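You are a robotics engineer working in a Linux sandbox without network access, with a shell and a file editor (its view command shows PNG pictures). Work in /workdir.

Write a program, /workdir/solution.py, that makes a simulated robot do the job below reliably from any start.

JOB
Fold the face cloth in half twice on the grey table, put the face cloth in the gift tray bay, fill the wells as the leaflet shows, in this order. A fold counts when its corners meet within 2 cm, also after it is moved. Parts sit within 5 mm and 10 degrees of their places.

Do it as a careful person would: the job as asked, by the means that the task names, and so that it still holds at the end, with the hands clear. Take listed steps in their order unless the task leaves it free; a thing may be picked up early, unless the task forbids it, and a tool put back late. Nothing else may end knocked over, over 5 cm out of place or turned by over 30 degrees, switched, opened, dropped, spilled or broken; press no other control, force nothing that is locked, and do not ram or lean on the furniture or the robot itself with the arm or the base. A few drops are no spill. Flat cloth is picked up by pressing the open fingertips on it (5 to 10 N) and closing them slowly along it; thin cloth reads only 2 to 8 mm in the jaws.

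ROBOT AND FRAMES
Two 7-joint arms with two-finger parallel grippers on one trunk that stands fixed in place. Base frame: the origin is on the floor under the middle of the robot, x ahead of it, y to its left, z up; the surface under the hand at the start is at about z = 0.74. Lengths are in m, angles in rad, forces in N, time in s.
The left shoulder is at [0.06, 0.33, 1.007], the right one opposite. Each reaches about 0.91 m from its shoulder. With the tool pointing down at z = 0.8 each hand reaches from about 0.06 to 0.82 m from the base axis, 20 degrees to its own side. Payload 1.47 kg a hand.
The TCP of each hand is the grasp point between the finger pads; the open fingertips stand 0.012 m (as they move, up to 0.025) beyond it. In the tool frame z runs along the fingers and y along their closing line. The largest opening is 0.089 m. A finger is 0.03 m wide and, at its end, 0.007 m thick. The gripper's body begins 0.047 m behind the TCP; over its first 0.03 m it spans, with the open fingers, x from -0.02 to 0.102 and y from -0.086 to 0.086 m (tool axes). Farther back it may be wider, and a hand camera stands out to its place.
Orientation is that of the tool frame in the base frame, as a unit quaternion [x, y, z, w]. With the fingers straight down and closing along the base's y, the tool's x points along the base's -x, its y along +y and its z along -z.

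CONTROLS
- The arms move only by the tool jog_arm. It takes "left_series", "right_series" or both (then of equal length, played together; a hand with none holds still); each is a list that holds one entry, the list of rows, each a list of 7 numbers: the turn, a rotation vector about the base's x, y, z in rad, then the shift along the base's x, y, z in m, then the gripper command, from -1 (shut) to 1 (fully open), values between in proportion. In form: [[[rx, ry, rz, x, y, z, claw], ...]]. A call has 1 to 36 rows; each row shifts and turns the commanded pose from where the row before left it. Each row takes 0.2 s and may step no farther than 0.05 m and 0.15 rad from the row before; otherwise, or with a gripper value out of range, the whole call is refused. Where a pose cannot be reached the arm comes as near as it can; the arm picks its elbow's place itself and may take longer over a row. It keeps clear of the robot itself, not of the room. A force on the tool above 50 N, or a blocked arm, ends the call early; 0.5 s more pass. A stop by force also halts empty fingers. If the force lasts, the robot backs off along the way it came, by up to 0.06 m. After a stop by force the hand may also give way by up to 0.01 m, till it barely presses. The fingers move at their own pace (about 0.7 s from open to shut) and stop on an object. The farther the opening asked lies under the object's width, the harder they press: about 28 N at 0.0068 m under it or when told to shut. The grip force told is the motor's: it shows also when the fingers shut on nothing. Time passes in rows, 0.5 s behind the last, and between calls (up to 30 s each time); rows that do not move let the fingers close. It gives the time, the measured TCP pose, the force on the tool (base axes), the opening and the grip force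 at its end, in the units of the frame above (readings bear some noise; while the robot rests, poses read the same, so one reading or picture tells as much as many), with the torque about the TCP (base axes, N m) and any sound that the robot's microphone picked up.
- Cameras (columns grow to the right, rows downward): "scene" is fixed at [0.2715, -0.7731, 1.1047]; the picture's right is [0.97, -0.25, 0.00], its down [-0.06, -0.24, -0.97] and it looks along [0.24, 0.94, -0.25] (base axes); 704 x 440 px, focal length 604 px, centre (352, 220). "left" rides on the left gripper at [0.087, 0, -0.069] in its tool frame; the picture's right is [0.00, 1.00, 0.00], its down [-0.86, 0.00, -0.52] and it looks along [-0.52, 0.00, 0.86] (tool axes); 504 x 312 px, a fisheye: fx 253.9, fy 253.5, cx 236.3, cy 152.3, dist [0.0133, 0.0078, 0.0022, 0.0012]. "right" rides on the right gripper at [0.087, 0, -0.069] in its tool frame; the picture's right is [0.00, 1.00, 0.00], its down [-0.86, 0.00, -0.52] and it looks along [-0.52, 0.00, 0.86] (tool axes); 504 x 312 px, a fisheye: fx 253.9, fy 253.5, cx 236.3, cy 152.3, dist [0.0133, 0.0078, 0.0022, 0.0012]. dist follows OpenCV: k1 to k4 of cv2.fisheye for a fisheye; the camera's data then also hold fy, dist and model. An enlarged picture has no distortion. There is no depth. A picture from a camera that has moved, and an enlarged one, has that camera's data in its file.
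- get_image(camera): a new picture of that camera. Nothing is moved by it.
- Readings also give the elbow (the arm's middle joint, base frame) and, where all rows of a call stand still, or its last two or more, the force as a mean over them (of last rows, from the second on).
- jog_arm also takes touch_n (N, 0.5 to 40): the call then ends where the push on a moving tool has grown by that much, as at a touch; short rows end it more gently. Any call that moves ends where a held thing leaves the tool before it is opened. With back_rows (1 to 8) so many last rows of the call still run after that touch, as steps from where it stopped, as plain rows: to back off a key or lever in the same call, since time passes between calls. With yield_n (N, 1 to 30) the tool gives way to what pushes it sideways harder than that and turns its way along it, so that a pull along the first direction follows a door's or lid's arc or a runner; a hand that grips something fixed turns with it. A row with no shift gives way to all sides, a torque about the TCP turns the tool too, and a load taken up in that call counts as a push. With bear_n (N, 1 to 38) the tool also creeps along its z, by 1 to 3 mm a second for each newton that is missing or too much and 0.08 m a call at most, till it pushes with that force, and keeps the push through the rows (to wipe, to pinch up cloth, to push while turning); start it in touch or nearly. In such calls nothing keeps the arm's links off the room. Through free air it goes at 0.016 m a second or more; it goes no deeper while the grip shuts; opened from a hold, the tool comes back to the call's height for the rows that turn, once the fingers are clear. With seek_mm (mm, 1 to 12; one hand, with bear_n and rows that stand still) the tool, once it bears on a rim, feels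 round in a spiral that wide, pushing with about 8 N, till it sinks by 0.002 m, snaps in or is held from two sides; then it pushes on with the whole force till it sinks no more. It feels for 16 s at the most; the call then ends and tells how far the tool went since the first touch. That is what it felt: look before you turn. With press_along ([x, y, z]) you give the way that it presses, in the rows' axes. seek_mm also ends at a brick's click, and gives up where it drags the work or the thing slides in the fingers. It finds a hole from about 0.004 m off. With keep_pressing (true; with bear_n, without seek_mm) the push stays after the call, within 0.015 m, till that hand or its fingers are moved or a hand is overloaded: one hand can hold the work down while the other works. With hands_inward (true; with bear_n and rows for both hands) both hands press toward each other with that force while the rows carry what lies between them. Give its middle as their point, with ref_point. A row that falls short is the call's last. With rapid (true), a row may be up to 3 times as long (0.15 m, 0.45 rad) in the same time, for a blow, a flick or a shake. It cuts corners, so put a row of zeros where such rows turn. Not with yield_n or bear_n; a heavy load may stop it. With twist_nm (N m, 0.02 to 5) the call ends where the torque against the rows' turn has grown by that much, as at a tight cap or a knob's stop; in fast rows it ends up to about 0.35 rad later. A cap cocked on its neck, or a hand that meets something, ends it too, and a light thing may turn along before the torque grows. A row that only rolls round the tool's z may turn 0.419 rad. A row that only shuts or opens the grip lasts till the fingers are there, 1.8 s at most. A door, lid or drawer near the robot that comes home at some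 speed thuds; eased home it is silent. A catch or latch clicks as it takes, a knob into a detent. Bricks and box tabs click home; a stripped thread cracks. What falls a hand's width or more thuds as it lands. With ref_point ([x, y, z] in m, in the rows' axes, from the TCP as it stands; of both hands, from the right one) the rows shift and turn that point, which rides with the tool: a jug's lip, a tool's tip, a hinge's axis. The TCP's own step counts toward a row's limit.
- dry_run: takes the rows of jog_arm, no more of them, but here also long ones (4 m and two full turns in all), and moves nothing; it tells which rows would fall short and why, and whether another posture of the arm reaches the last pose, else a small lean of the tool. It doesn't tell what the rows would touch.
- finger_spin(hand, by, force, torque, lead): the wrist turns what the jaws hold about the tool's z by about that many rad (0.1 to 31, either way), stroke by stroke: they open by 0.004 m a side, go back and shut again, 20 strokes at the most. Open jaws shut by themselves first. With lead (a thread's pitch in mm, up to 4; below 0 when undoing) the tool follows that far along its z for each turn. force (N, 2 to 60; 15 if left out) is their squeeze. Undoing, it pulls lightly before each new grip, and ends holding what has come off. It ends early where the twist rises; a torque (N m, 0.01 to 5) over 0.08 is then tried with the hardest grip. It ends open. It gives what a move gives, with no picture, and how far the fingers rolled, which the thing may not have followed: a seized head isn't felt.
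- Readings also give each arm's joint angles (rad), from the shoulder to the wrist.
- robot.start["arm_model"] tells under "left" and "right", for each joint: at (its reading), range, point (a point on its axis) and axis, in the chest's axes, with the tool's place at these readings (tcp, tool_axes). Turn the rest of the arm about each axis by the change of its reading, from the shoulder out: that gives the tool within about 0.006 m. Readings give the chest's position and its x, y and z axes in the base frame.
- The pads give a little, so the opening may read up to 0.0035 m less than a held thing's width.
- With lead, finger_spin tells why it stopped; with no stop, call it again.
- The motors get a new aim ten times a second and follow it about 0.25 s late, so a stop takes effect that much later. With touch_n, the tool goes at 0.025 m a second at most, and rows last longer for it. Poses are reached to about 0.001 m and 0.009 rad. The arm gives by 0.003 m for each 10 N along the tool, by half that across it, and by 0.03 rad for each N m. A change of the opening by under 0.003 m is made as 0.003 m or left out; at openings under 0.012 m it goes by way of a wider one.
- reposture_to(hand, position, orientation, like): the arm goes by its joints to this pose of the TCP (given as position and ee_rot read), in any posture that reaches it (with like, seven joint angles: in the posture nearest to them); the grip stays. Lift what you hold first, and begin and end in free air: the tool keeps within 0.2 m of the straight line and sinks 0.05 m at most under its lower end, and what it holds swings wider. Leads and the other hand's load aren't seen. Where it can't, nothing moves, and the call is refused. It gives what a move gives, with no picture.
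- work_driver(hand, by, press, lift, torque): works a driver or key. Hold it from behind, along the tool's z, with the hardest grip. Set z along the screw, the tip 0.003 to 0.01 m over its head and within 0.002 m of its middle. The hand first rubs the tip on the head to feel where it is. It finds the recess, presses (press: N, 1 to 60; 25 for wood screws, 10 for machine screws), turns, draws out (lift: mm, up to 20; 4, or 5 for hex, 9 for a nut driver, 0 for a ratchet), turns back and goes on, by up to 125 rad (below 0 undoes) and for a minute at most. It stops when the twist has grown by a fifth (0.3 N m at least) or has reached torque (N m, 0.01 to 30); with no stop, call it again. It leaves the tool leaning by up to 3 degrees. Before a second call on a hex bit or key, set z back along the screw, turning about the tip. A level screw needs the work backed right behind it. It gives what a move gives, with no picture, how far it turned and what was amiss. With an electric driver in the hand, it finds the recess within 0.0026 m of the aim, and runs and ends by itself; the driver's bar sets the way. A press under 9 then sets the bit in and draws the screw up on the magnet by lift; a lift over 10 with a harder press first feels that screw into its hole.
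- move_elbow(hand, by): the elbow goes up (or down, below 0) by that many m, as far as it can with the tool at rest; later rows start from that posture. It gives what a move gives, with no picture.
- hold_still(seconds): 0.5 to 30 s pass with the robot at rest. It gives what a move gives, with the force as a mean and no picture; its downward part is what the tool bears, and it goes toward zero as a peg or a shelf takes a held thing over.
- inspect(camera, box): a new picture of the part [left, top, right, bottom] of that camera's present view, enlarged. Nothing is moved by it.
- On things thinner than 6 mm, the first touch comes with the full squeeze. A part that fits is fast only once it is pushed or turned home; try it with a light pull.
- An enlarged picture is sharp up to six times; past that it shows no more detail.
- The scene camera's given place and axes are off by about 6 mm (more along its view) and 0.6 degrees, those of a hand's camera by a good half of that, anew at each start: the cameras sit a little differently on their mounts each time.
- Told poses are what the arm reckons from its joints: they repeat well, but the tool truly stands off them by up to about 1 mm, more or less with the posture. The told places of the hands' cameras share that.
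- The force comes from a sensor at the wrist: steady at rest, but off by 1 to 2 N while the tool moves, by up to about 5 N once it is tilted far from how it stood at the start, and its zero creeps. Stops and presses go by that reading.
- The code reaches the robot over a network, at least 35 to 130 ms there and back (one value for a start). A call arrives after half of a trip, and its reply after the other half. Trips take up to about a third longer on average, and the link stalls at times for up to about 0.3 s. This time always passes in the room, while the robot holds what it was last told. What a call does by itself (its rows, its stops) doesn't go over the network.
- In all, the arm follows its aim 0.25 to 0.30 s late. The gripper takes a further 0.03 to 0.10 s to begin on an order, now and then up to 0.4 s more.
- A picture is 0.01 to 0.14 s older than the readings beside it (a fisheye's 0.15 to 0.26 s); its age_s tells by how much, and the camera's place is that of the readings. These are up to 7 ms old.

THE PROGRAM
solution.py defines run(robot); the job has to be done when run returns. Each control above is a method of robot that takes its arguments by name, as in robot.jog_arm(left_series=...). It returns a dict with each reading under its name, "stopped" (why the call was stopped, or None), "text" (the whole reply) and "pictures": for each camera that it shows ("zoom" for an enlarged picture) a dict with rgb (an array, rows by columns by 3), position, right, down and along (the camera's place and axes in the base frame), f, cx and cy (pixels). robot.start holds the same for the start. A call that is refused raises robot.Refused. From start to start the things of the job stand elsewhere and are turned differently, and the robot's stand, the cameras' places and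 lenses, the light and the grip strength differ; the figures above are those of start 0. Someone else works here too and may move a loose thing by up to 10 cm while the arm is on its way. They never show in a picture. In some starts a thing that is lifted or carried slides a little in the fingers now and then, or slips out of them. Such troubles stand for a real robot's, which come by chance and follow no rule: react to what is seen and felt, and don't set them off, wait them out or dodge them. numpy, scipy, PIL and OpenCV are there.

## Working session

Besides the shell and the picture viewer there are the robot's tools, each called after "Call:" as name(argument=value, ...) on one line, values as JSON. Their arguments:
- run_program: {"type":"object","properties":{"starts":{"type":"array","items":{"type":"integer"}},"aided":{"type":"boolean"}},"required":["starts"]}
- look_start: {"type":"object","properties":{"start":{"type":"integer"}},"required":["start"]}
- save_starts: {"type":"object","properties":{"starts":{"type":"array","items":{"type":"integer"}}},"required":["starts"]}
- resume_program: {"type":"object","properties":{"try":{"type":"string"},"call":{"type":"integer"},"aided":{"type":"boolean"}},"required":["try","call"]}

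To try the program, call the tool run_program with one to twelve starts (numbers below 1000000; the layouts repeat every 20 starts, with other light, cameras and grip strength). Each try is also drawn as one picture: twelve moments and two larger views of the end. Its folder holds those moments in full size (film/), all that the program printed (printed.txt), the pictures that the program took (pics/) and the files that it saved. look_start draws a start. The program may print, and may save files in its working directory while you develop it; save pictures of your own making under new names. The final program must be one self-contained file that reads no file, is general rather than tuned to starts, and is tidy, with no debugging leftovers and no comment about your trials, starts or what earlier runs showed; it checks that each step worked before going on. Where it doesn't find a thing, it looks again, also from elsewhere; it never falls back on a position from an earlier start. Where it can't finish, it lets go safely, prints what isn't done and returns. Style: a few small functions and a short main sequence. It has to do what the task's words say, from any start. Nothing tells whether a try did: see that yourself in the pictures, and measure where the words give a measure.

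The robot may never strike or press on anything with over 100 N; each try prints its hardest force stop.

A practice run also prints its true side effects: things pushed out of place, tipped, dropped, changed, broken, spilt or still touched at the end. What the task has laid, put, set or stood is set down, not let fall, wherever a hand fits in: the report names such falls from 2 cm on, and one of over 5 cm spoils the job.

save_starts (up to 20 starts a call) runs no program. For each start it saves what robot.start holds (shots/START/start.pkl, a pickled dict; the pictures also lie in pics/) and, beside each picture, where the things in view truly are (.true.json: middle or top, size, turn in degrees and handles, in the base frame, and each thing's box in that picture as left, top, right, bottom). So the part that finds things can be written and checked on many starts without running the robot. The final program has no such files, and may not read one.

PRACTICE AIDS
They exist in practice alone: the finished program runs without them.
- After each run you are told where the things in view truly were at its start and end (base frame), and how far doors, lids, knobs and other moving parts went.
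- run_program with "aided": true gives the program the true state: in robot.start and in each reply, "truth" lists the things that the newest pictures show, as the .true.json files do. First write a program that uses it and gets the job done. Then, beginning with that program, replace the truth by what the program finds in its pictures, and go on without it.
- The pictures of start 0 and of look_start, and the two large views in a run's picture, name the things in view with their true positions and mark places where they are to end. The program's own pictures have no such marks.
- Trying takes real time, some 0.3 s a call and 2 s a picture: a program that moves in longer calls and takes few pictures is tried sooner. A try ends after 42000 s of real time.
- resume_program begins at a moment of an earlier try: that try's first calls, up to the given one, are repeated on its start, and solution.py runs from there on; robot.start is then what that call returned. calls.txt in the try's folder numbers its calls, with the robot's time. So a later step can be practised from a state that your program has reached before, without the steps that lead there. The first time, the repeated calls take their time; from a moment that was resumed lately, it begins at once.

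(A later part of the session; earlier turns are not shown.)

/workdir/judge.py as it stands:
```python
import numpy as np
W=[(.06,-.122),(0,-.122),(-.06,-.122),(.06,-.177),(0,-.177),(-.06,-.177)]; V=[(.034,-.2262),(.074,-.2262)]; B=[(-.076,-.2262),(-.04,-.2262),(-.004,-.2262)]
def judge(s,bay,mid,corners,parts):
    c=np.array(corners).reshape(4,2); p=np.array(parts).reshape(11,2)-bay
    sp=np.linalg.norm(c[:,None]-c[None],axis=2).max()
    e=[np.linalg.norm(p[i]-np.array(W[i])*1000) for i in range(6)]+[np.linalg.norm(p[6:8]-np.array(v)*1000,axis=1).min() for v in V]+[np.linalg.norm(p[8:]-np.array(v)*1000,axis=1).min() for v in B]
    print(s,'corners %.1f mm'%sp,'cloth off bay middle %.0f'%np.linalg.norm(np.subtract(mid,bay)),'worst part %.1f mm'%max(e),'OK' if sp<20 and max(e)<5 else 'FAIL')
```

Call:
run_program(starts=[240,241,242,243,244,245,246,247,248,249,250,251])

```text
start 240: the program ran to its end; ended at 537 s after 351 calls; force stops 0; side effects: none; picture: runs/043_start240/film.png
truly, at the start (base frame, m): face cloth middle [0.56, 0.334, 0.76], its own corners [[0.576, 0.407, 0.743], [0.504, 0.344, 0.743], [0.536, 0.192, 0.743], [0.662, 0.394, 0.744]], 36% lying open; grey table top [0.709, 0.311, 0.74], turned -90.0 degrees; gift tray bay top [0.626, 0.09, 0.744], turned -90.0 degrees; yellow guest soap middle [0.447, 0.114, 0.752], turned 146.0 degrees; orange guest soap middle [0.39, 0.038, 0.752], turned 7.0 degrees; red guest soap middle [0.371, 0.165, 0.752], turned -145.0 degrees; purple guest soap middle [0.429, -0.128, 0.752], turned -21.0 degrees; blue guest soap middle [0.405, -0.046, 0.752], turned -168.0 degrees; green guest soap middle [0.49, -0.047, 0.752], turned 86.0 degrees; bath oil vial middle [0.432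, 0.182, 0.774], turned 108.0 degrees; bath oil vial middle [0.367, -0.132, 0.774], turned -144.0 degrees; lip balm stick middle [0.492, 0.181, 0.772], turned 75.0 degrees; lip balm stick middle [0.473, 0.042, 0.772], turned -123.0 degrees; lip balm stick middle [0.347, -0.022, 0.772], turned 83.0 degrees; gift tray middle [0.626, 0.013, 0.752], turned -90.0 degrees; yellow soap strip middle [0.599, -0.236, 0.747], turned -1.0 degrees
truly, at the end (base frame, m): face cloth middle [0.626, 0.097, 0.757], its own corners [[0.689, 0.16, 0.748], [0.688, 0.157, 0.768], [0.69, 0.17, 0.764], [0.685, 0.167, 0.756]], 26% lying open; grey table top [0.709, 0.311, 0.74], turned -90.0 degrees; gift tray bay top [0.627, 0.091, 0.744], turned -90.0 degrees; yellow guest soap middle [0.688, -0.031, 0.756], turned 91.0 degrees; orange guest soap middle [0.628, -0.031, 0.756], turned -59.0 degrees; red guest soap middle [0.566, -0.031, 0.756], turned -89.0 degrees; purple guest soap middle [0.688, -0.086, 0.756], turned -32.0 degrees; blue guest soap middle [0.628, -0.087, 0.756], turned -177.0 degrees; green guest soap middle [0.568, -0.086, 0.756], turned 91.0 degrees; bath oil vial middle [0.662, -0.135, 0.778], turned 107.0 degrees; bath oil vial middle [0.702, -0.136, 0.778], turned -144.0 degrees; lip balm stick middle [0.55, -0.136, 0.776], turned 75.0 degrees; lip balm stick middle [0.623, -0.135, 0.776], turned -122.0 degrees; lip balm stick middle [0.588, -0.136, 0.776], turned 83.0 degrees; blue soap strip middle [0.599, -0.41, 0.747], turned 0.0 degrees; red soap strip middle [0.599, -0.454, 0.747], turned 1.0 degrees

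start 241: the program ran to its end; ended at 534 s after 369 calls; force stops 0; side effects: none; picture: runs/043_start241/film.png
truly, at the start (base frame, m): face cloth middle [0.66, 0.234, 0.76], its own corners [[0.676, 0.307, 0.743], [0.604, 0.244, 0.743], [0.636, 0.093, 0.743], [0.762, 0.294, 0.744]], 36% lying open; grey table top [0.809, 0.211, 0.74], turned -90.0 degrees; gift tray bay top [0.726, -0.009, 0.744], turned -90.0 degrees; yellow guest soap middle [0.579, 0.034, 0.752], turned 156.0 degrees; orange guest soap middle [0.525, -0.276, 0.752], turned 79.0 degrees; red guest soap middle [0.568, 0.101, 0.752], turned -31.0 degrees; purple guest soap middle [0.497, 0.105, 0.752], turned -23.0 degrees; blue guest soap middle [0.516, -0.14, 0.752], turned 87.0 degrees; green guest soap middle [0.54, -0.044, 0.752], turned -143.0 degrees; bath oil vial middle [0.569, -0.222, 0.774], turned 165.0 degrees; bath oil vial middle [0.47, -0.245, 0.774], turned 148.0 degrees; lip balm stick middle [0.568, -0.128, 0.772], turned 81.0 degrees; lip balm stick middle [0.463, -0.183, 0.772], turned -126.0 degrees; lip balm stick middle [0.463, -0.071, 0.772], turned 82.0 degrees
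truly, at the end (base frame, m): face cloth middle [0.727, -0.006, 0.756], its own corners [[0.788, 0.06, 0.748], [0.787, 0.053, 0.767], [0.788, 0.067, 0.763], [0.784, 0.069, 0.756]], 26% lying open; grey table top [0.809, 0.211, 0.74], turned -90.0 degrees; gift tray bay top [0.727, -0.009, 0.744], turned -90.0 degrees; yellow guest soap middle [0.788, -0.132, 0.756], turned -179.0 degrees; orange guest soap middle [0.729, -0.132, 0.756], turned 63.0 degrees; red guest soap middle [0.667, -0.132, 0.756], turned -1.0 degrees; purple guest soap middle [0.789, -0.186, 0.756], turned -27.0 degrees; blue guest soap middle [0.728, -0.187, 0.756], turned 93.0 degrees; green guest soap middle [0.668, -0.187, 0.756], turned -148.0 degrees; bath oil vial middle [0.802, -0.236, 0.778], turned 164.0 degrees; bath oil vial middle [0.761, -0.236, 0.778], turned 149.0 degrees; lip balm stick middle [0.724, -0.237, 0.776], turned 82.0 degrees; lip balm stick middle [0.689, -0.236, 0.776], turned -125.0 degrees; lip balm stick middle [0.653, -0.238, 0.776], turned 82.0 degrees; green soap strip middle [0.699, -0.423, 0.747], turned 1.0 degrees; orange soap strip middle [0.699, -0.466, 0.747], turned -1.0 degrees

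start 242: the program ran to its end; ended at 486 s after 336 calls; force stops 0; side effects: none; picture: runs/043_start242/film.png
truly, at the start (base frame, m): face cloth middle [0.61, 0.284, 0.76], its own corners [[0.626, 0.357, 0.743], [0.554, 0.294, 0.743], [0.586, 0.143, 0.743], [0.712, 0.344, 0.744]], 36% lying open; grey table top [0.759, 0.261, 0.74], turned -90.0 degrees; gift tray bay top [0.676, 0.041, 0.744], turned -90.0 degrees; yellow guest soap middle [0.409, 0.197, 0.752], turned 153.0 degrees; orange guest soap middle [0.458, 0.011, 0.752], turned 97.0 degrees; red guest soap middle [0.521, 0.134, 0.752], turned 71.0 degrees; purple guest soap middle [0.533, -0.155, 0.752], turned 90.0 degrees; blue guest soap middle [0.467, -0.161, 0.752], turned 133.0 degrees; green guest soap middle [0.528, -0.061, 0.752], turned -51.0 degrees; bath oil vial middle [0.436, 0.096, 0.774], turned -52.0 degrees; bath oil vial middle [0.423, -0.103, 0.774], turned 77.0 degrees; lip balm stick middle [0.435, -0.046, 0.772], turned 33.0 degrees; lip balm stick middle [0.508, -0.003, 0.772], turned -85.0 degrees; lip balm stick middle [0.47, -0.1, 0.772], turned 134.0 degrees; yellow soap strip middle [0.649, -0.286, 0.747], turned -1.0 degrees; gift tray middle [0.676, -0.037, 0.752], turned -90.0 degrees
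truly, at the end (base frame, m): face cloth middle [0.675, 0.046, 0.757], its own corners [[0.738, 0.111, 0.748], [0.737, 0.106, 0.768], [0.735, 0.12, 0.763], [0.732, 0.119, 0.756]], 26% lying open; grey table top [0.759, 0.261, 0.74], turned -90.0 degrees; gift tray bay top [0.677, 0.041, 0.744], turned -90.0 degrees; yellow guest soap middle [0.739, -0.08, 0.756], turned 178.0 degrees; orange guest soap middle [0.679, -0.08, 0.756], turned 62.0 degrees; red guest soap middle [0.618, -0.081, 0.756], turned 62.0 degrees; purple guest soap middle [0.739, -0.136, 0.756], turned 90.0 degrees; blue guest soap middle [0.677, -0.136, 0.756], turned 178.0 degrees; green guest soap middle [0.618, -0.137, 0.756], turned -32.0 degrees; bath oil vial middle [0.712, -0.184, 0.778], turned -52.0 degrees; bath oil vial middle [0.752, -0.184, 0.778], turned 76.0 degrees; lip balm stick middle [0.603, -0.185, 0.776], turned 33.0 degrees; lip balm stick middle [0.639, -0.185, 0.776], turned -85.0 degrees; lip balm stick middle [0.675, -0.184, 0.776], turned 133.0 degrees; orange soap strip middle [0.649, -0.416, 0.747], turned -1.0 degrees; blue soap strip middle [0.649, -0.46, 0.747], turned 0.0 degrees

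start 243: the program ran to its end; ended at 549 s after 376 calls; force stops 0; side effects: none; picture: runs/043_start243/film.png
truly, at the start (base frame, m): face cloth middle [0.61, 0.384, 0.76], its own corners [[0.626, 0.457, 0.743], [0.554, 0.394, 0.743], [0.586, 0.243, 0.743], [0.712, 0.444, 0.744]], 36% lying open; grey table top [0.759, 0.361, 0.74], turned -90.0 degrees; gift tray bay top [0.676, 0.141, 0.744], turned -90.0 degrees; yellow guest soap middle [0.463, 0.241, 0.752], turned -67.0 degrees; orange guest soap middle [0.444, -0.084, 0.752], turned -134.0 degrees; red guest soap middle [0.509, 0.168, 0.752], turned 169.0 degrees; purple guest soap middle [0.524, 0.06, 0.752], turned 170.0 degrees; blue guest soap middle [0.428, 0.052, 0.752], turned -47.0 degrees; green guest soap middle [0.528, 0.244, 0.752], turned -91.0 degrees; bath oil vial middle [0.411, 0.139, 0.774], turned 178.0 degrees; bath oil vial middle [0.436, -0.019, 0.774], turned 98.0 degrees; lip balm stick middle [0.4, 0.233, 0.772], turned -170.0 degrees; lip balm stick middle [0.442, 0.181, 0.772], turned -96.0 degrees; lip balm stick middle [0.479, -0.017, 0.772], turned 16.0 degrees; yellow soap strip middle [0.649, -0.186, 0.747], turned -1.0 degrees
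truly, at the end (base frame, m): face cloth middle [0.675, 0.143, 0.757], its own corners [[0.738, 0.204, 0.748], [0.741, 0.207, 0.767], [0.737, 0.22, 0.761], [0.73, 0.211, 0.754]], 27% lying open; grey table top [0.759, 0.361, 0.74], turned -90.0 degrees; gift tray bay top [0.677, 0.141, 0.744], turned -90.0 degrees; yellow guest soap middle [0.738, 0.019, 0.756], turned -92.0 degrees; orange guest soap middle [0.678, 0.019, 0.756], turned -178.0 degrees; red guest soap middle [0.618, 0.018, 0.756], turned 178.0 degrees; purple guest soap middle [0.738, -0.037, 0.756], turned -179.0 degrees; blue guest soap middle [0.679, -0.036, 0.756], turned -93.0 degrees; green guest soap middle [0.618, -0.036, 0.756], turned -122.0 degrees; bath oil vial middle [0.711, -0.084, 0.778], turned 167.0 degrees; bath oil vial middle [0.752, -0.085, 0.778], turned 97.0 degrees; lip balm stick middle [0.638, -0.084, 0.776], turned -170.0 degrees; lip balm stick middle [0.601, -0.085, 0.776], turned -97.0 degrees; lip balm stick middle [0.674, -0.086, 0.776], turned 15.0 degrees; green soap strip middle [0.649, -0.447, 0.747], turned -1.0 degrees; red soap strip middle [0.649, -0.403, 0.747], turned 1.0 degrees

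start 244: the program ran to its end; ended at 513 s after 339 calls; force stops 0; side effects: none; picture: runs/043_start244/film.png
truly, at the start (base frame, m): face cloth middle [0.51, 0.184, 0.76], its own corners [[0.526, 0.257, 0.743], [0.454, 0.194, 0.743], [0.486, 0.043, 0.743], [0.612, 0.244, 0.744]], 36% lying open; grey table top [0.659, 0.161, 0.74], turned -90.0 degrees; gift tray bay top [0.576, -0.059, 0.744], turned -90.0 degrees; yellow guest soap middle [0.304, 0.12, 0.752], turned 173.0 degrees; orange guest soap middle [0.34, -0.091, 0.752], turned 80.0 degrees; red guest soap middle [0.394, -0.003, 0.752], turned 126.0 degrees; purple guest soap middle [0.425, -0.269, 0.752], turned 109.0 degrees; blue guest soap middle [0.35, -0.251, 0.752], turned -59.0 degrees; green guest soap middle [0.406, -0.13, 0.752], turned -99.0 degrees; bath oil vial middle [0.4, -0.071, 0.774], turned -99.0 degrees; bath oil vial middle [0.326, -0.311, 0.774], turned 28.0 degrees; lip balm stick middle [0.397, -0.183, 0.772], turned 25.0 degrees; lip balm stick middle [0.355, -0.148, 0.772], turned -122.0 degrees; lip balm stick middle [0.45, -0.201, 0.772], turned -94.0 degrees; gift tray middle [0.576, -0.137, 0.752], turned -90.0 degrees; yellow soap strip middle [0.549, -0.386, 0.747], turned -1.0 degrees
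truly, at the end (base frame, m): face cloth middle [0.579, -0.052, 0.756], its own corners [[0.644, 0.013, 0.749], [0.641, 0.006, 0.768], [0.637, 0.021, 0.763], [0.642, 0.017, 0.759]], 25% lying open; grey table top [0.659, 0.161, 0.74], turned -90.0 degrees; gift tray bay top [0.576, -0.059, 0.744], turned -90.0 degrees; yellow guest soap middle [0.637, -0.18, 0.756], turned 178.0 degrees; orange guest soap middle [0.577, -0.182, 0.756], turned 30.0 degrees; red guest soap middle [0.516, -0.181, 0.756], turned -179.0 degrees; purple guest soap middle [0.638, -0.236, 0.756], turned 89.0 degrees; blue guest soap middle [0.578, -0.236, 0.756], turned -89.0 degrees; green guest soap middle [0.518, -0.236, 0.756], turned -149.0 degrees; bath oil vial middle [0.612, -0.286, 0.778], turned -99.0 degrees; bath oil vial middle [0.651, -0.286, 0.778], turned 27.0 degrees; lip balm stick middle [0.537, -0.285, 0.776], turned 25.0 degrees; lip balm stick middle [0.501, -0.286, 0.776], turned -121.0 degrees; lip balm stick middle [0.573, -0.285, 0.776], turned -94.0 degrees; purple soap strip middle [0.549, -0.43, 0.747], turned 0.0 degrees; green soap strip middle [0.549, -0.473, 0.747], turned 1.0 degrees

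start 245: the program ran to its end; ended at 481 s after 329 calls; force stops 0; side effects: none; picture: runs/043_start245/film.png
truly, at the start (base frame, m): face cloth middle [0.66, 0.334, 0.76], its own corners [[0.676, 0.407, 0.743], [0.604, 0.344, 0.743], [0.636, 0.193, 0.743], [0.762, 0.394, 0.744]], 36% lying open; grey table top [0.809, 0.311, 0.74], turned -90.0 degrees; gift tray bay top [0.726, 0.091, 0.744], turned -90.0 degrees; yellow guest soap middle [0.448, 0.199, 0.752], turned -61.0 degrees; orange guest soap middle [0.483, 0.058, 0.752], turned 109.0 degrees; red guest soap middle [0.527, 0.186, 0.752], turned 51.0 degrees; purple guest soap middle [0.5, -0.133, 0.752], turned 105.0 degrees; blue guest soap middle [0.58, 0.029, 0.752], turned -26.0 degrees; green guest soap middle [0.569, -0.047, 0.752], turned -19.0 degrees; bath oil vial middle [0.53, 0.118, 0.774], turned -94.0 degrees; bath oil vial middle [0.505, -0.079, 0.774], turned -17.0 degrees; lip balm stick middle [0.487, 0.116, 0.772], turned -113.0 degrees; lip balm stick middle [0.557, -0.124, 0.772], turned 95.0 degrees; lip balm stick middle [0.505, -0.008, 0.772], turned 20.0 degrees; gift tray middle [0.726, 0.013, 0.752], turned -90.0 degrees; yellow soap strip middle [0.699, -0.236, 0.747], turned -1.0 degrees
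truly, at the end (base frame, m): face cloth middle [0.727, 0.095, 0.757], its own corners [[0.79, 0.156, 0.748], [0.789, 0.155, 0.767], [0.79, 0.168, 0.763], [0.785, 0.164, 0.756]], 27% lying open; grey table top [0.809, 0.311, 0.74], turned -90.0 degrees; gift tray bay top [0.727, 0.092, 0.744], turned -90.0 degrees; yellow guest soap middle [0.789, -0.029, 0.756], turned -61.0 degrees; orange guest soap middle [0.729, -0.03, 0.756], turned 29.0 degrees; red guest soap middle [0.669, -0.03, 0.756], turned 2.0 degrees; purple guest soap middle [0.789, -0.085, 0.756], turned 61.0 degrees; blue guest soap middle [0.728, -0.085, 0.756], turned -30.0 degrees; green guest soap middle [0.669, -0.086, 0.756], turned -33.0 degrees; bath oil vial middle [0.762, -0.133, 0.778], turned -95.0 degrees; bath oil vial middle [0.803, -0.133, 0.778], turned -17.0 degrees; lip balm stick middle [0.654, -0.135, 0.776], turned -113.0 degrees; lip balm stick middle [0.725, -0.135, 0.776], turned 94.0 degrees; lip balm stick middle [0.689, -0.134, 0.776], turned 20.0 degrees; blue soap strip middle [0.699, -0.41, 0.747], turned 0.0 degrees; red soap strip middle [0.699, -0.453, 0.747], turned 1.0 degrees

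start 246: the program ran to its end; ended at 516 s after 338 calls; force stops 0; side effects: none; picture: runs/043_start246/film.png
truly, at the start (base frame, m): face cloth middle [0.66, 0.334, 0.76], its own corners [[0.676, 0.407, 0.743], [0.604, 0.344, 0.743], [0.636, 0.192, 0.743], [0.762, 0.394, 0.744]], 36% lying open; grey table top [0.809, 0.311, 0.74], turned -90.0 degrees; gift tray bay top [0.726, 0.09, 0.744], turned -90.0 degrees; yellow guest soap middle [0.476, 0.134, 0.752], turned 97.0 degrees; orange guest soap middle [0.54, 0.046, 0.752], turned -81.0 degrees; red guest soap middle [0.571, 0.127, 0.752], turned -24.0 degrees; purple guest soap middle [0.586, -0.137, 0.752], turned -163.0 degrees; blue guest soap middle [0.459, -0.031, 0.752], turned 6.0 degrees; green guest soap middle [0.557, -0.02, 0.752], turned -103.0 degrees; bath oil vial middle [0.53, -0.085, 0.774], turned 2.0 degrees; bath oil vial middle [0.457, -0.142, 0.774], turned 156.0 degrees; lip balm stick middle [0.555, 0.197, 0.772], turned 36.0 degrees; lip balm stick middle [0.511, -0.165, 0.772], turned -50.0 degrees; lip balm stick middle [0.462, 0.083, 0.772], turned -50.0 degrees; yellow soap strip middle [0.699, -0.236, 0.747], turned -1.0 degrees; purple soap strip middle [0.699, -0.28, 0.747], turned 0.0 degrees
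truly, at the end (base frame, m): face cloth middle [0.726, 0.09, 0.756], its own corners [[0.79, 0.156, 0.749], [0.788, 0.149, 0.767], [0.789, 0.163, 0.764], [0.786, 0.161, 0.757]], 26% lying open; grey table top [0.809, 0.311, 0.74], turned -90.0 degrees; gift tray bay top [0.727, 0.091, 0.744], turned -90.0 degrees; yellow guest soap middle [0.788, -0.032, 0.756], turned 32.0 degrees; orange guest soap middle [0.728, -0.032, 0.756], turned -147.0 degrees; red guest soap middle [0.667, -0.032, 0.756], turned -28.0 degrees; purple guest soap middle [0.788, -0.086, 0.756], turned -153.0 degrees; blue guest soap middle [0.729, -0.086, 0.756], turned -29.0 degrees; green guest soap middle [0.668, -0.087, 0.756], turned -122.0 degrees; bath oil vial middle [0.803, -0.136, 0.778], turned 1.0 degrees; bath oil vial middle [0.763, -0.136, 0.778], turned 156.0 degrees; lip balm stick middle [0.689, -0.135, 0.776], turned 29.0 degrees; lip balm stick middle [0.723, -0.135, 0.776], turned -49.0 degrees; lip balm stick middle [0.651, -0.136, 0.776], turned -50.0 degrees; blue soap strip middle [0.699, -0.41, 0.747], turned 0.0 degrees; red soap strip middle [0.699, -0.454, 0.747], turned 1.0 degrees

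start 247: the program ran to its end; ended at 471 s after 325 calls; force stops 0; side effects: none; picture: runs/043_start247/film.png
truly, at the start (base frame, m): face cloth middle [0.56, 0.284, 0.76], its own corners [[0.576, 0.357, 0.743], [0.504, 0.294, 0.743], [0.536, 0.142, 0.743], [0.662, 0.344, 0.744]], 36% lying open; grey table top [0.709, 0.261, 0.74], turned -90.0 degrees; gift tray bay top [0.626, 0.04, 0.744], turned -90.0 degrees; yellow guest soap middle [0.475, 0.143, 0.752], turned -92.0 degrees; orange guest soap middle [0.374, -0.003, 0.752], turned -148.0 degrees; red guest soap middle [0.407, 0.144, 0.752], turned 48.0 degrees; purple guest soap middle [0.473, -0.158, 0.752], turned 107.0 degrees; blue guest soap middle [0.41, -0.125, 0.752], turned 88.0 degrees; green guest soap middle [0.479, 0.007, 0.752], turned 90.0 degrees; bath oil vial middle [0.424, 0.071, 0.774], turned -85.0 degrees; bath oil vial middle [0.365, -0.183, 0.774], turned 40.0 degrees; lip balm stick middle [0.459, -0.042, 0.772], turned 154.0 degrees; lip balm stick middle [0.43, 0.016, 0.772], turned -109.0 degrees; lip balm stick middle [0.4, -0.076, 0.772], turned 54.0 degrees; gift tray middle [0.626, -0.037, 0.752], turned -90.0 degrees; yellow soap strip middle [0.599, -0.286, 0.747], turned -1.0 degrees
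truly, at the end (base frame, m): face cloth middle [0.629, 0.044, 0.757], its own corners [[0.695, 0.105, 0.748], [0.69, 0.105, 0.767], [0.691, 0.117, 0.763], [0.691, 0.113, 0.757]], 27% lying open; grey table top [0.709, 0.261, 0.74], turned -90.0 degrees; gift tray bay top [0.628, 0.041, 0.744], turned -90.0 degrees; yellow guest soap middle [0.689, -0.08, 0.756], turned -87.0 degrees; orange guest soap middle [0.63, -0.081, 0.756], turned -117.0 degrees; red guest soap middle [0.569, -0.082, 0.756], turned 89.0 degrees; purple guest soap middle [0.69, -0.136, 0.756], turned 117.0 degrees; blue guest soap middle [0.63, -0.136, 0.756], turned 27.0 degrees; green guest soap middle [0.57, -0.137, 0.756], turned 61.0 degrees; bath oil vial middle [0.663, -0.186, 0.778], turned -84.0 degrees; bath oil vial middle [0.703, -0.185, 0.778], turned 40.0 degrees; lip balm stick middle [0.625, -0.186, 0.776], turned 153.0 degrees; lip balm stick middle [0.554, -0.187, 0.776], turned -110.0 degrees; lip balm stick middle [0.589, -0.185, 0.776], turned 56.0 degrees; orange soap strip middle [0.599, -0.417, 0.747], turned -1.0 degrees; blue soap strip middle [0.599, -0.46, 0.747], turned 0.0 degrees

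start 248: the program ran to its end; ended at 529 s after 338 calls; force stops 0; side effects: none; picture: runs/043_start248/film.png
truly, at the start (base frame, m): face cloth middle [0.61, 0.234, 0.76], its own corners [[0.626, 0.307, 0.743], [0.554, 0.244, 0.743], [0.586, 0.093, 0.743], [0.712, 0.294, 0.744]], 36% lying open; grey table top [0.759, 0.211, 0.74], turned -90.0 degrees; gift tray bay top [0.676, -0.009, 0.744], turned -90.0 degrees; yellow guest soap middle [0.492, 0.019, 0.752], turned 163.0 degrees; orange guest soap middle [0.412, -0.001, 0.752], turned 79.0 degrees; red guest soap middle [0.521, 0.103, 0.752], turned 167.0 degrees; purple guest soap middle [0.441, -0.249, 0.752], turned -121.0 degrees; blue guest soap middle [0.433, -0.171, 0.752], turned -123.0 degrees; green guest soap middle [0.484, -0.107, 0.752], turned 81.0 degrees; bath oil vial middle [0.405, 0.172, 0.774], turned -11.0 degrees; bath oil vial middle [0.512, -0.037, 0.774], turned -44.0 degrees; lip balm stick middle [0.521, -0.229, 0.772], turned -156.0 degrees; lip balm stick middle [0.533, -0.104, 0.772], turned 28.0 degrees; lip balm stick middle [0.427, -0.096, 0.772], turned 53.0 degrees; yellow soap strip middle [0.649, -0.336, 0.747], turned -1.0 degrees; gift tray middle [0.676, -0.087, 0.752], turned -90.0 degrees
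truly, at the end (base frame, m): face cloth middle [0.678, -0.002, 0.756], its own corners [[0.74, 0.065, 0.748], [0.738, 0.057, 0.767], [0.739, 0.071, 0.764], [0.736, 0.072, 0.757]], 27% lying open; grey table top [0.759, 0.211, 0.74], turned -90.0 degrees; gift tray bay top [0.677, -0.009, 0.744], turned -90.0 degrees; yellow guest soap middle [0.738, -0.131, 0.756], turned -152.0 degrees; orange guest soap middle [0.678, -0.131, 0.756], turned 29.0 degrees; red guest soap middle [0.618, -0.132, 0.756], turned -177.0 degrees; purple guest soap middle [0.738, -0.187, 0.756], turned -120.0 degrees; blue guest soap middle [0.678, -0.187, 0.756], turned -93.0 degrees; green guest soap middle [0.619, -0.186, 0.756], turned 61.0 degrees; bath oil vial middle [0.712, -0.234, 0.778], turned -12.0 degrees; bath oil vial middle [0.753, -0.234, 0.778], turned -45.0 degrees; lip balm stick middle [0.675, -0.237, 0.776], turned -157.0 degrees; lip balm stick middle [0.638, -0.236, 0.776], turned 28.0 degrees; lip balm stick middle [0.602, -0.237, 0.776], turned 54.0 degrees; green soap strip middle [0.649, -0.423, 0.747], turned 1.0 degrees; orange soap strip middle [0.649, -0.466, 0.747], turned -1.0 degrees

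start 249: the program ran to its end; ended at 558 s after 384 calls; force stops 0; side effects: none; picture: runs/043_start249/film.png
truly, at the start (base frame, m): face cloth middle [0.56, 0.284, 0.76], its own corners [[0.576, 0.357, 0.743], [0.504, 0.294, 0.743], [0.536, 0.143, 0.743], [0.662, 0.344, 0.744]], 36% lying open; grey table top [0.709, 0.261, 0.74], turned -90.0 degrees; gift tray bay top [0.626, 0.041, 0.744], turned -90.0 degrees; yellow guest soap middle [0.485, 0.047, 0.752], turned 71.0 degrees; orange guest soap middle [0.379, -0.011, 0.752], turned -50.0 degrees; red guest soap middle [0.346, 0.123, 0.752], turned 153.0 degrees; purple guest soap middle [0.48, -0.149, 0.752], turned -2.0 degrees; blue guest soap middle [0.412, -0.16, 0.752], turned 104.0 degrees; green guest soap middle [0.423, -0.085, 0.752], turned -86.0 degrees; bath oil vial middle [0.419, 0.132, 0.774], turned 90.0 degrees; bath oil vial middle [0.351, -0.117, 0.774], turned -85.0 degrees; lip balm stick middle [0.486, 0.152, 0.772], turned -148.0 degrees; lip balm stick middle [0.472, 0.104, 0.772], turned -137.0 degrees; lip balm stick middle [0.478, -0.075, 0.772], turned 31.0 degrees; yellow soap strip middle [0.599, -0.286, 0.747], turned -1.0 degrees; purple soap strip middle [0.599, -0.33, 0.747], turned 0.0 degrees
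truly, at the end (base frame, m): face cloth middle [0.63, 0.043, 0.756], its own corners [[0.693, 0.107, 0.749], [0.691, 0.101, 0.767], [0.689, 0.117, 0.763], [0.691, 0.113, 0.757]], 26% lying open; grey table top [0.709, 0.261, 0.74], turned -90.0 degrees; gift tray bay top [0.626, 0.041, 0.744], turned -90.0 degrees; yellow guest soap middle [0.686, -0.081, 0.756], turned 96.0 degrees; orange guest soap middle [0.627, -0.08, 0.756], turned -62.0 degrees; red guest soap middle [0.567, -0.081, 0.756], turned 150.0 degrees; purple guest soap middle [0.685, -0.136, 0.756], turned 28.0 degrees; blue guest soap middle [0.627, -0.136, 0.756], turned 119.0 degrees; green guest soap middle [0.566, -0.136, 0.756], turned -93.0 degrees; bath oil vial middle [0.661, -0.184, 0.778], turned 88.0 degrees; bath oil vial middle [0.702, -0.186, 0.778], turned -86.0 degrees; lip balm stick middle [0.587, -0.185, 0.776], turned -143.0 degrees; lip balm stick middle [0.55, -0.186, 0.776], turned -137.0 degrees; lip balm stick middle [0.622, -0.186, 0.776], turned 31.0 degrees; orange soap strip middle [0.599, -0.417, 0.747], turned -1.0 degrees; blue soap strip middle [0.599, -0.46, 0.747], turned 0.0 degrees

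start 250: the program ran to its end; ended at 758 s after 534 calls; force stops 0; side effects: none; picture: runs/043_start250/film.png
truly, at the start (base frame, m): face cloth middle [0.51, 0.234, 0.76], its own corners [[0.526, 0.307, 0.743], [0.454, 0.244, 0.743], [0.486, 0.093, 0.743], [0.612, 0.294, 0.744]], 36% lying open; grey table top [0.659, 0.211, 0.74], turned -90.0 degrees; gift tray bay top [0.576, -0.009, 0.744], turned -90.0 degrees; yellow guest soap middle [0.422, 0.025, 0.752], turned 76.0 degrees; orange guest soap middle [0.343, 0.006, 0.752], turned -145.0 degrees; red guest soap middle [0.357, 0.084, 0.752], turned 97.0 degrees; purple guest soap middle [0.422, -0.217, 0.752], turned -167.0 degrees; blue guest soap middle [0.359, -0.186, 0.752], turned 91.0 degrees; green guest soap middle [0.365, -0.107, 0.752], turned 85.0 degrees; bath oil vial middle [0.442, 0.105, 0.774], turned 73.0 degrees; bath oil vial middle [0.405, -0.052, 0.774], turned -52.0 degrees; lip balm stick middle [0.307, 0.151, 0.772], turned 24.0 degrees; lip balm stick middle [0.305, -0.262, 0.772], turned 177.0 degrees; lip balm stick middle [0.303, -0.137, 0.772], turned -89.0 degrees; gift tray middle [0.576, -0.087, 0.752], turned -90.0 degrees; yellow soap strip middle [0.549, -0.336, 0.747], turned -1.0 degrees
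truly, at the end (base frame, m): face cloth middle [0.576, -0.009, 0.756], its own corners [[0.64, 0.054, 0.748], [0.636, 0.05, 0.767], [0.639, 0.063, 0.763], [0.639, 0.06, 0.754]], 26% lying open; grey table top [0.659, 0.211, 0.74], turned -90.0 degrees; gift tray bay top [0.576, -0.009, 0.744], turned -90.0 degrees; yellow guest soap middle [0.635, -0.131, 0.756], turned 121.0 degrees; orange guest soap middle [0.576, -0.132, 0.756], turned -90.0 degrees; red guest soap middle [0.517, -0.131, 0.756], turned 92.0 degrees; purple guest soap middle [0.635, -0.186, 0.756], turned -153.0 degrees; blue guest soap middle [0.577, -0.186, 0.756], turned 91.0 degrees; green guest soap middle [0.516, -0.187, 0.756], turned 84.0 degrees; bath oil vial middle [0.61, -0.236, 0.778], turned 73.0 degrees; bath oil vial middle [0.651, -0.237, 0.778], turned -50.0 degrees; lip balm stick middle [0.5, -0.236, 0.776], turned 19.0 degrees; lip balm stick middle [0.572, -0.235, 0.776], turned 174.0 degrees; lip balm stick middle [0.536, -0.235, 0.776], turned -6.0 degrees; green soap strip middle [0.549, -0.423, 0.747], turned 1.0 degrees; orange soap strip middle [0.549, -0.467, 0.747], turned -1.0 degrees

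start 251: the program ran to its end; ended at 553 s after 390 calls; force stops 0; side effects: none; picture: runs/043_start251/film.png
truly, at the start (base frame, m): face cloth middle [0.56, 0.234, 0.76], its own corners [[0.576, 0.307, 0.743], [0.504, 0.244, 0.743], [0.536, 0.093, 0.743], [0.662, 0.294, 0.744]], 36% lying open; grey table top [0.709, 0.211, 0.74], turned -90.0 degrees; gift tray bay top [0.626, -0.009, 0.744], turned -90.0 degrees; yellow guest soap middle [0.476, -0.032, 0.752], turned 1.0 degrees; orange guest soap middle [0.385, 0.022, 0.752], turned 155.0 degrees; red guest soap middle [0.362, 0.19, 0.752], turned -159.0 degrees; purple guest soap middle [0.472, 0.07, 0.752], turned 50.0 degrees; blue guest soap middle [0.411, -0.241, 0.752], turned -146.0 degrees; green guest soap middle [0.41, -0.069, 0.752], turned -4.0 degrees; bath oil vial middle [0.474, -0.231, 0.774], turned -50.0 degrees; bath oil vial middle [0.38, -0.131, 0.774], turned 3.0 degrees; lip balm stick middle [0.484, -0.185, 0.772], turned 3.0 degrees; lip balm stick middle [0.369, -0.178, 0.772], turned 106.0 degrees; lip balm stick middle [0.411, -0.175, 0.772], turned 35.0 degrees; yellow soap strip middle [0.599, -0.336, 0.747], turned -1.0 degrees; purple soap strip middle [0.599, -0.38, 0.747], turned 0.0 degrees
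truly, at the end (base frame, m): face cloth middle [0.625, -0.009, 0.756], its own corners [[0.689, 0.055, 0.749], [0.688, 0.049, 0.768], [0.688, 0.063, 0.764], [0.686, 0.061, 0.757]], 26% lying open; grey table top [0.709, 0.211, 0.74], turned -90.0 degrees; gift tray bay top [0.626, -0.009, 0.744], turned -90.0 degrees; yellow guest soap middle [0.686, -0.131, 0.756], turned 59.0 degrees; orange guest soap middle [0.626, -0.132, 0.756], turned 151.0 degrees; red guest soap middle [0.566, -0.131, 0.756], turned -150.0 degrees; purple guest soap middle [0.685, -0.187, 0.756], turned 60.0 degrees; blue guest soap middle [0.625, -0.186, 0.756], turned -116.0 degrees; green guest soap middle [0.567, -0.187, 0.756], turned -28.0 degrees; bath oil vial middle [0.699, -0.237, 0.778], turned -85.0 degrees; bath oil vial middle [0.661, -0.237, 0.778], turned -36.0 degrees; lip balm stick middle [0.622, -0.236, 0.776], turned 4.0 degrees; lip balm stick middle [0.55, -0.235, 0.776], turned 106.0 degrees; lip balm stick middle [0.586, -0.237, 0.776], turned 35.0 degrees; green soap strip middle [0.599, -0.423, 0.747], turned 1.0 degrees; orange soap strip middle [0.599, -0.467, 0.747], turned -1.0 degrees
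```

```bash
cd /workdir && cat > j043.py <<'E'
from judge import judge
judge(240,(627,91),(626,97),[689,160,688,157,690,170,685,167],[688,-31,628,-31,566,-31,688,-86,628,-87,568,-86,662,-135,702,-136,550,-136,623,-135,588,-136])
judge(241,(727,-9),(727,-6),[788,60,787,53,788,67,784,69],[788,-132,729,-132,667,-132,789,-186,728,-187,668,-187,802,-236,761,-236,724,-237,689,-236,653,-238])
judge(242,(677,41),(675,46),[738,111,737,106,735,120,732,119],[739,-80,679,-80,618,-81,739,-136,677,-136,618,-137,712,-184,752,-184,603,-185,639,-185,675,-184])
judge(243,(677,141),(675,143),[738,204,741,207,737,220,730,211],[738,19,678,19,618,18,738,-37,679,-36,618,-36,711,-84,752,-85,638,-84,601,-85,674,-86])
judge(244,(576,-59),(579,-52),[644,13,641,6,637,21,642,17],[637,-180,577,-182,516,-181,638,-236,578,-236,518,-236,612,-286,651,-286,537,-285,501,-286,573,-285])
judge(245,(727,92),(727,95),[790,156,789,155,790,168,785,164],[789,-29,729,-30,669,-30,789,-85,728,-85,669,-86,762,-133,803,-133,654,-135,725,-135,689,-134])
judge(246,(727,91),(726,90),[790,156,788,149,789,163,786,161],[788,-32,728,-32,667,-32,788,-86,729,-86,668,-87,803,-136,763,-136,689,-135,723,-135,651,-136])
judge(247,(628,41),(629,44),[695,105,690,105,691,117,691,113],[689,-80,630,-81,569,-82,690,-136,630,-136,570,-137,663,-186,703,-185,625,-186,554,-187,589,-185])
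judge(248,(677,-9),(678,-2),[740,65,738,57,739,71,736,72],[738,-131,678,-131,618,-132,738,-187,678,-187,619,-186,712,-234,753,-234,675,-237,638,-236,602,-237])
judge(249,(626,41),(630,43),[693,107,691,101,689,117,691,113],[686,-81,627,-80,567,-81,685,-136,627,-136,566,-136,661,-184,702,-186,587,-185,550,-186,622,-186])
judge(250,(576,-9),(576,-9),[640,54,636,50,639,63,639,60],[635,-131,576,-132,517,-131,635,-186,577,-186,516,-187,610,-236,651,-237,500,-236,572,-235,536,-235])
judge(251,(626,-9),(625,-9),[689,55,688,49,688,63,686,61],[686,-131,626,-132,566,-131,685,-187,625,-186,567,-187,699,-237,661,-237,622,-236,550,-235,586,-237])
E
python j043.py; for d in runs/043_*; do echo $d: $(cat $d/printed.txt | head -5); done
```

```text
240 corners 13.2 mm cloth off bay middle 6 worst part 1.4 mm OK
241 corners 16.3 mm cloth off bay middle 3 worst part 3.4 mm OK
242 corners 14.1 mm cloth off bay middle 5 worst part 2.3 mm OK
243 corners 16.0 mm cloth off bay middle 3 worst part 2.0 mm OK
244 corners 15.5 mm cloth off bay middle 8 worst part 2.2 mm OK
245 corners 13.0 mm cloth off bay middle 3 worst part 3.1 mm OK
246 corners 14.0 mm cloth off bay middle 1 worst part 2.2 mm OK
247 corners 12.6 mm cloth off bay middle 3 worst part 2.7 mm OK
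248 corners 15.1 mm cloth off bay middle 7 worst part 2.7 mm OK
249 corners 16.1 mm cloth off bay middle 4 worst part 2.2 mm OK
250 corners 13.3 mm cloth off bay middle 0 worst part 2.1 mm OK
251 corners 14.0 mm cloth off bay middle 1 worst part 2.1 mm OK
runs/043_start240:
runs/043_start241:
runs/043_start242:
runs/043_start243:
runs/043_start244:
runs/043_start245:
runs/043_start246:
runs/043_start247:
runs/043_start248:
runs/043_start249:
runs/043_start250:
runs/043_start251:
```

View /workdir/runs/043_start250/film.png

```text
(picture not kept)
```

```bash
cd /workdir && ls runs/043_start250 && cat runs/043_start250/printed.txt; sed -n 1,3p runs/043_start250/calls.txt | cut -c1-300; awk 'NR>=270 && NR<=470' runs/043_start250/calls.txt | cut -c1-70 | paste - - - | column -t -s$'\t' | head -80; cat m3.py
```

```text
calls.txt
film
film.png
pics
printed.txt
solution.py
1 3.3 s jog_arm
2 6.5 s jog_arm
3 7.6 s hold_still
import glob,cv2,numpy as np,json,sys
# python m3.py run first last size : montage of a plain run's pictures
d='runs/'+sys.argv[1]; a,b,S=map(int,sys.argv[2:5])
tiles=[]
for f in sorted(glob.glob(d+'/pics/*_zoom.png'),key=lambda f:int(f.split('/')[-1].split('_')[0])):
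    n=int(f.split('/')[-1].split('_')[0])
    if a<=n<=b:
        im=cv2.imread(f); t=np.zeros((S,S,3),np.uint8); k=S/max(im.shape[:2]); r=cv2.resize(im,None,fx=k,fy=k,interpolation=cv2.INTER_AREA); t[:r.shape[0],:r.shape[1]]=r[:S,:S]
        cv2.putText(t,str(n),(3,18),0,0.6,(0,0,255),2); tiles.append(t)
C=1920//S
while len(tiles)%C: tiles.append(np.zeros((S,S,3),np.uint8))
cv2.imwrite('v/a.png',np.vstack([np.hstack(tiles[i:i+C]) for i in range(0,len(tiles),C)]))bash: column: command not found
```

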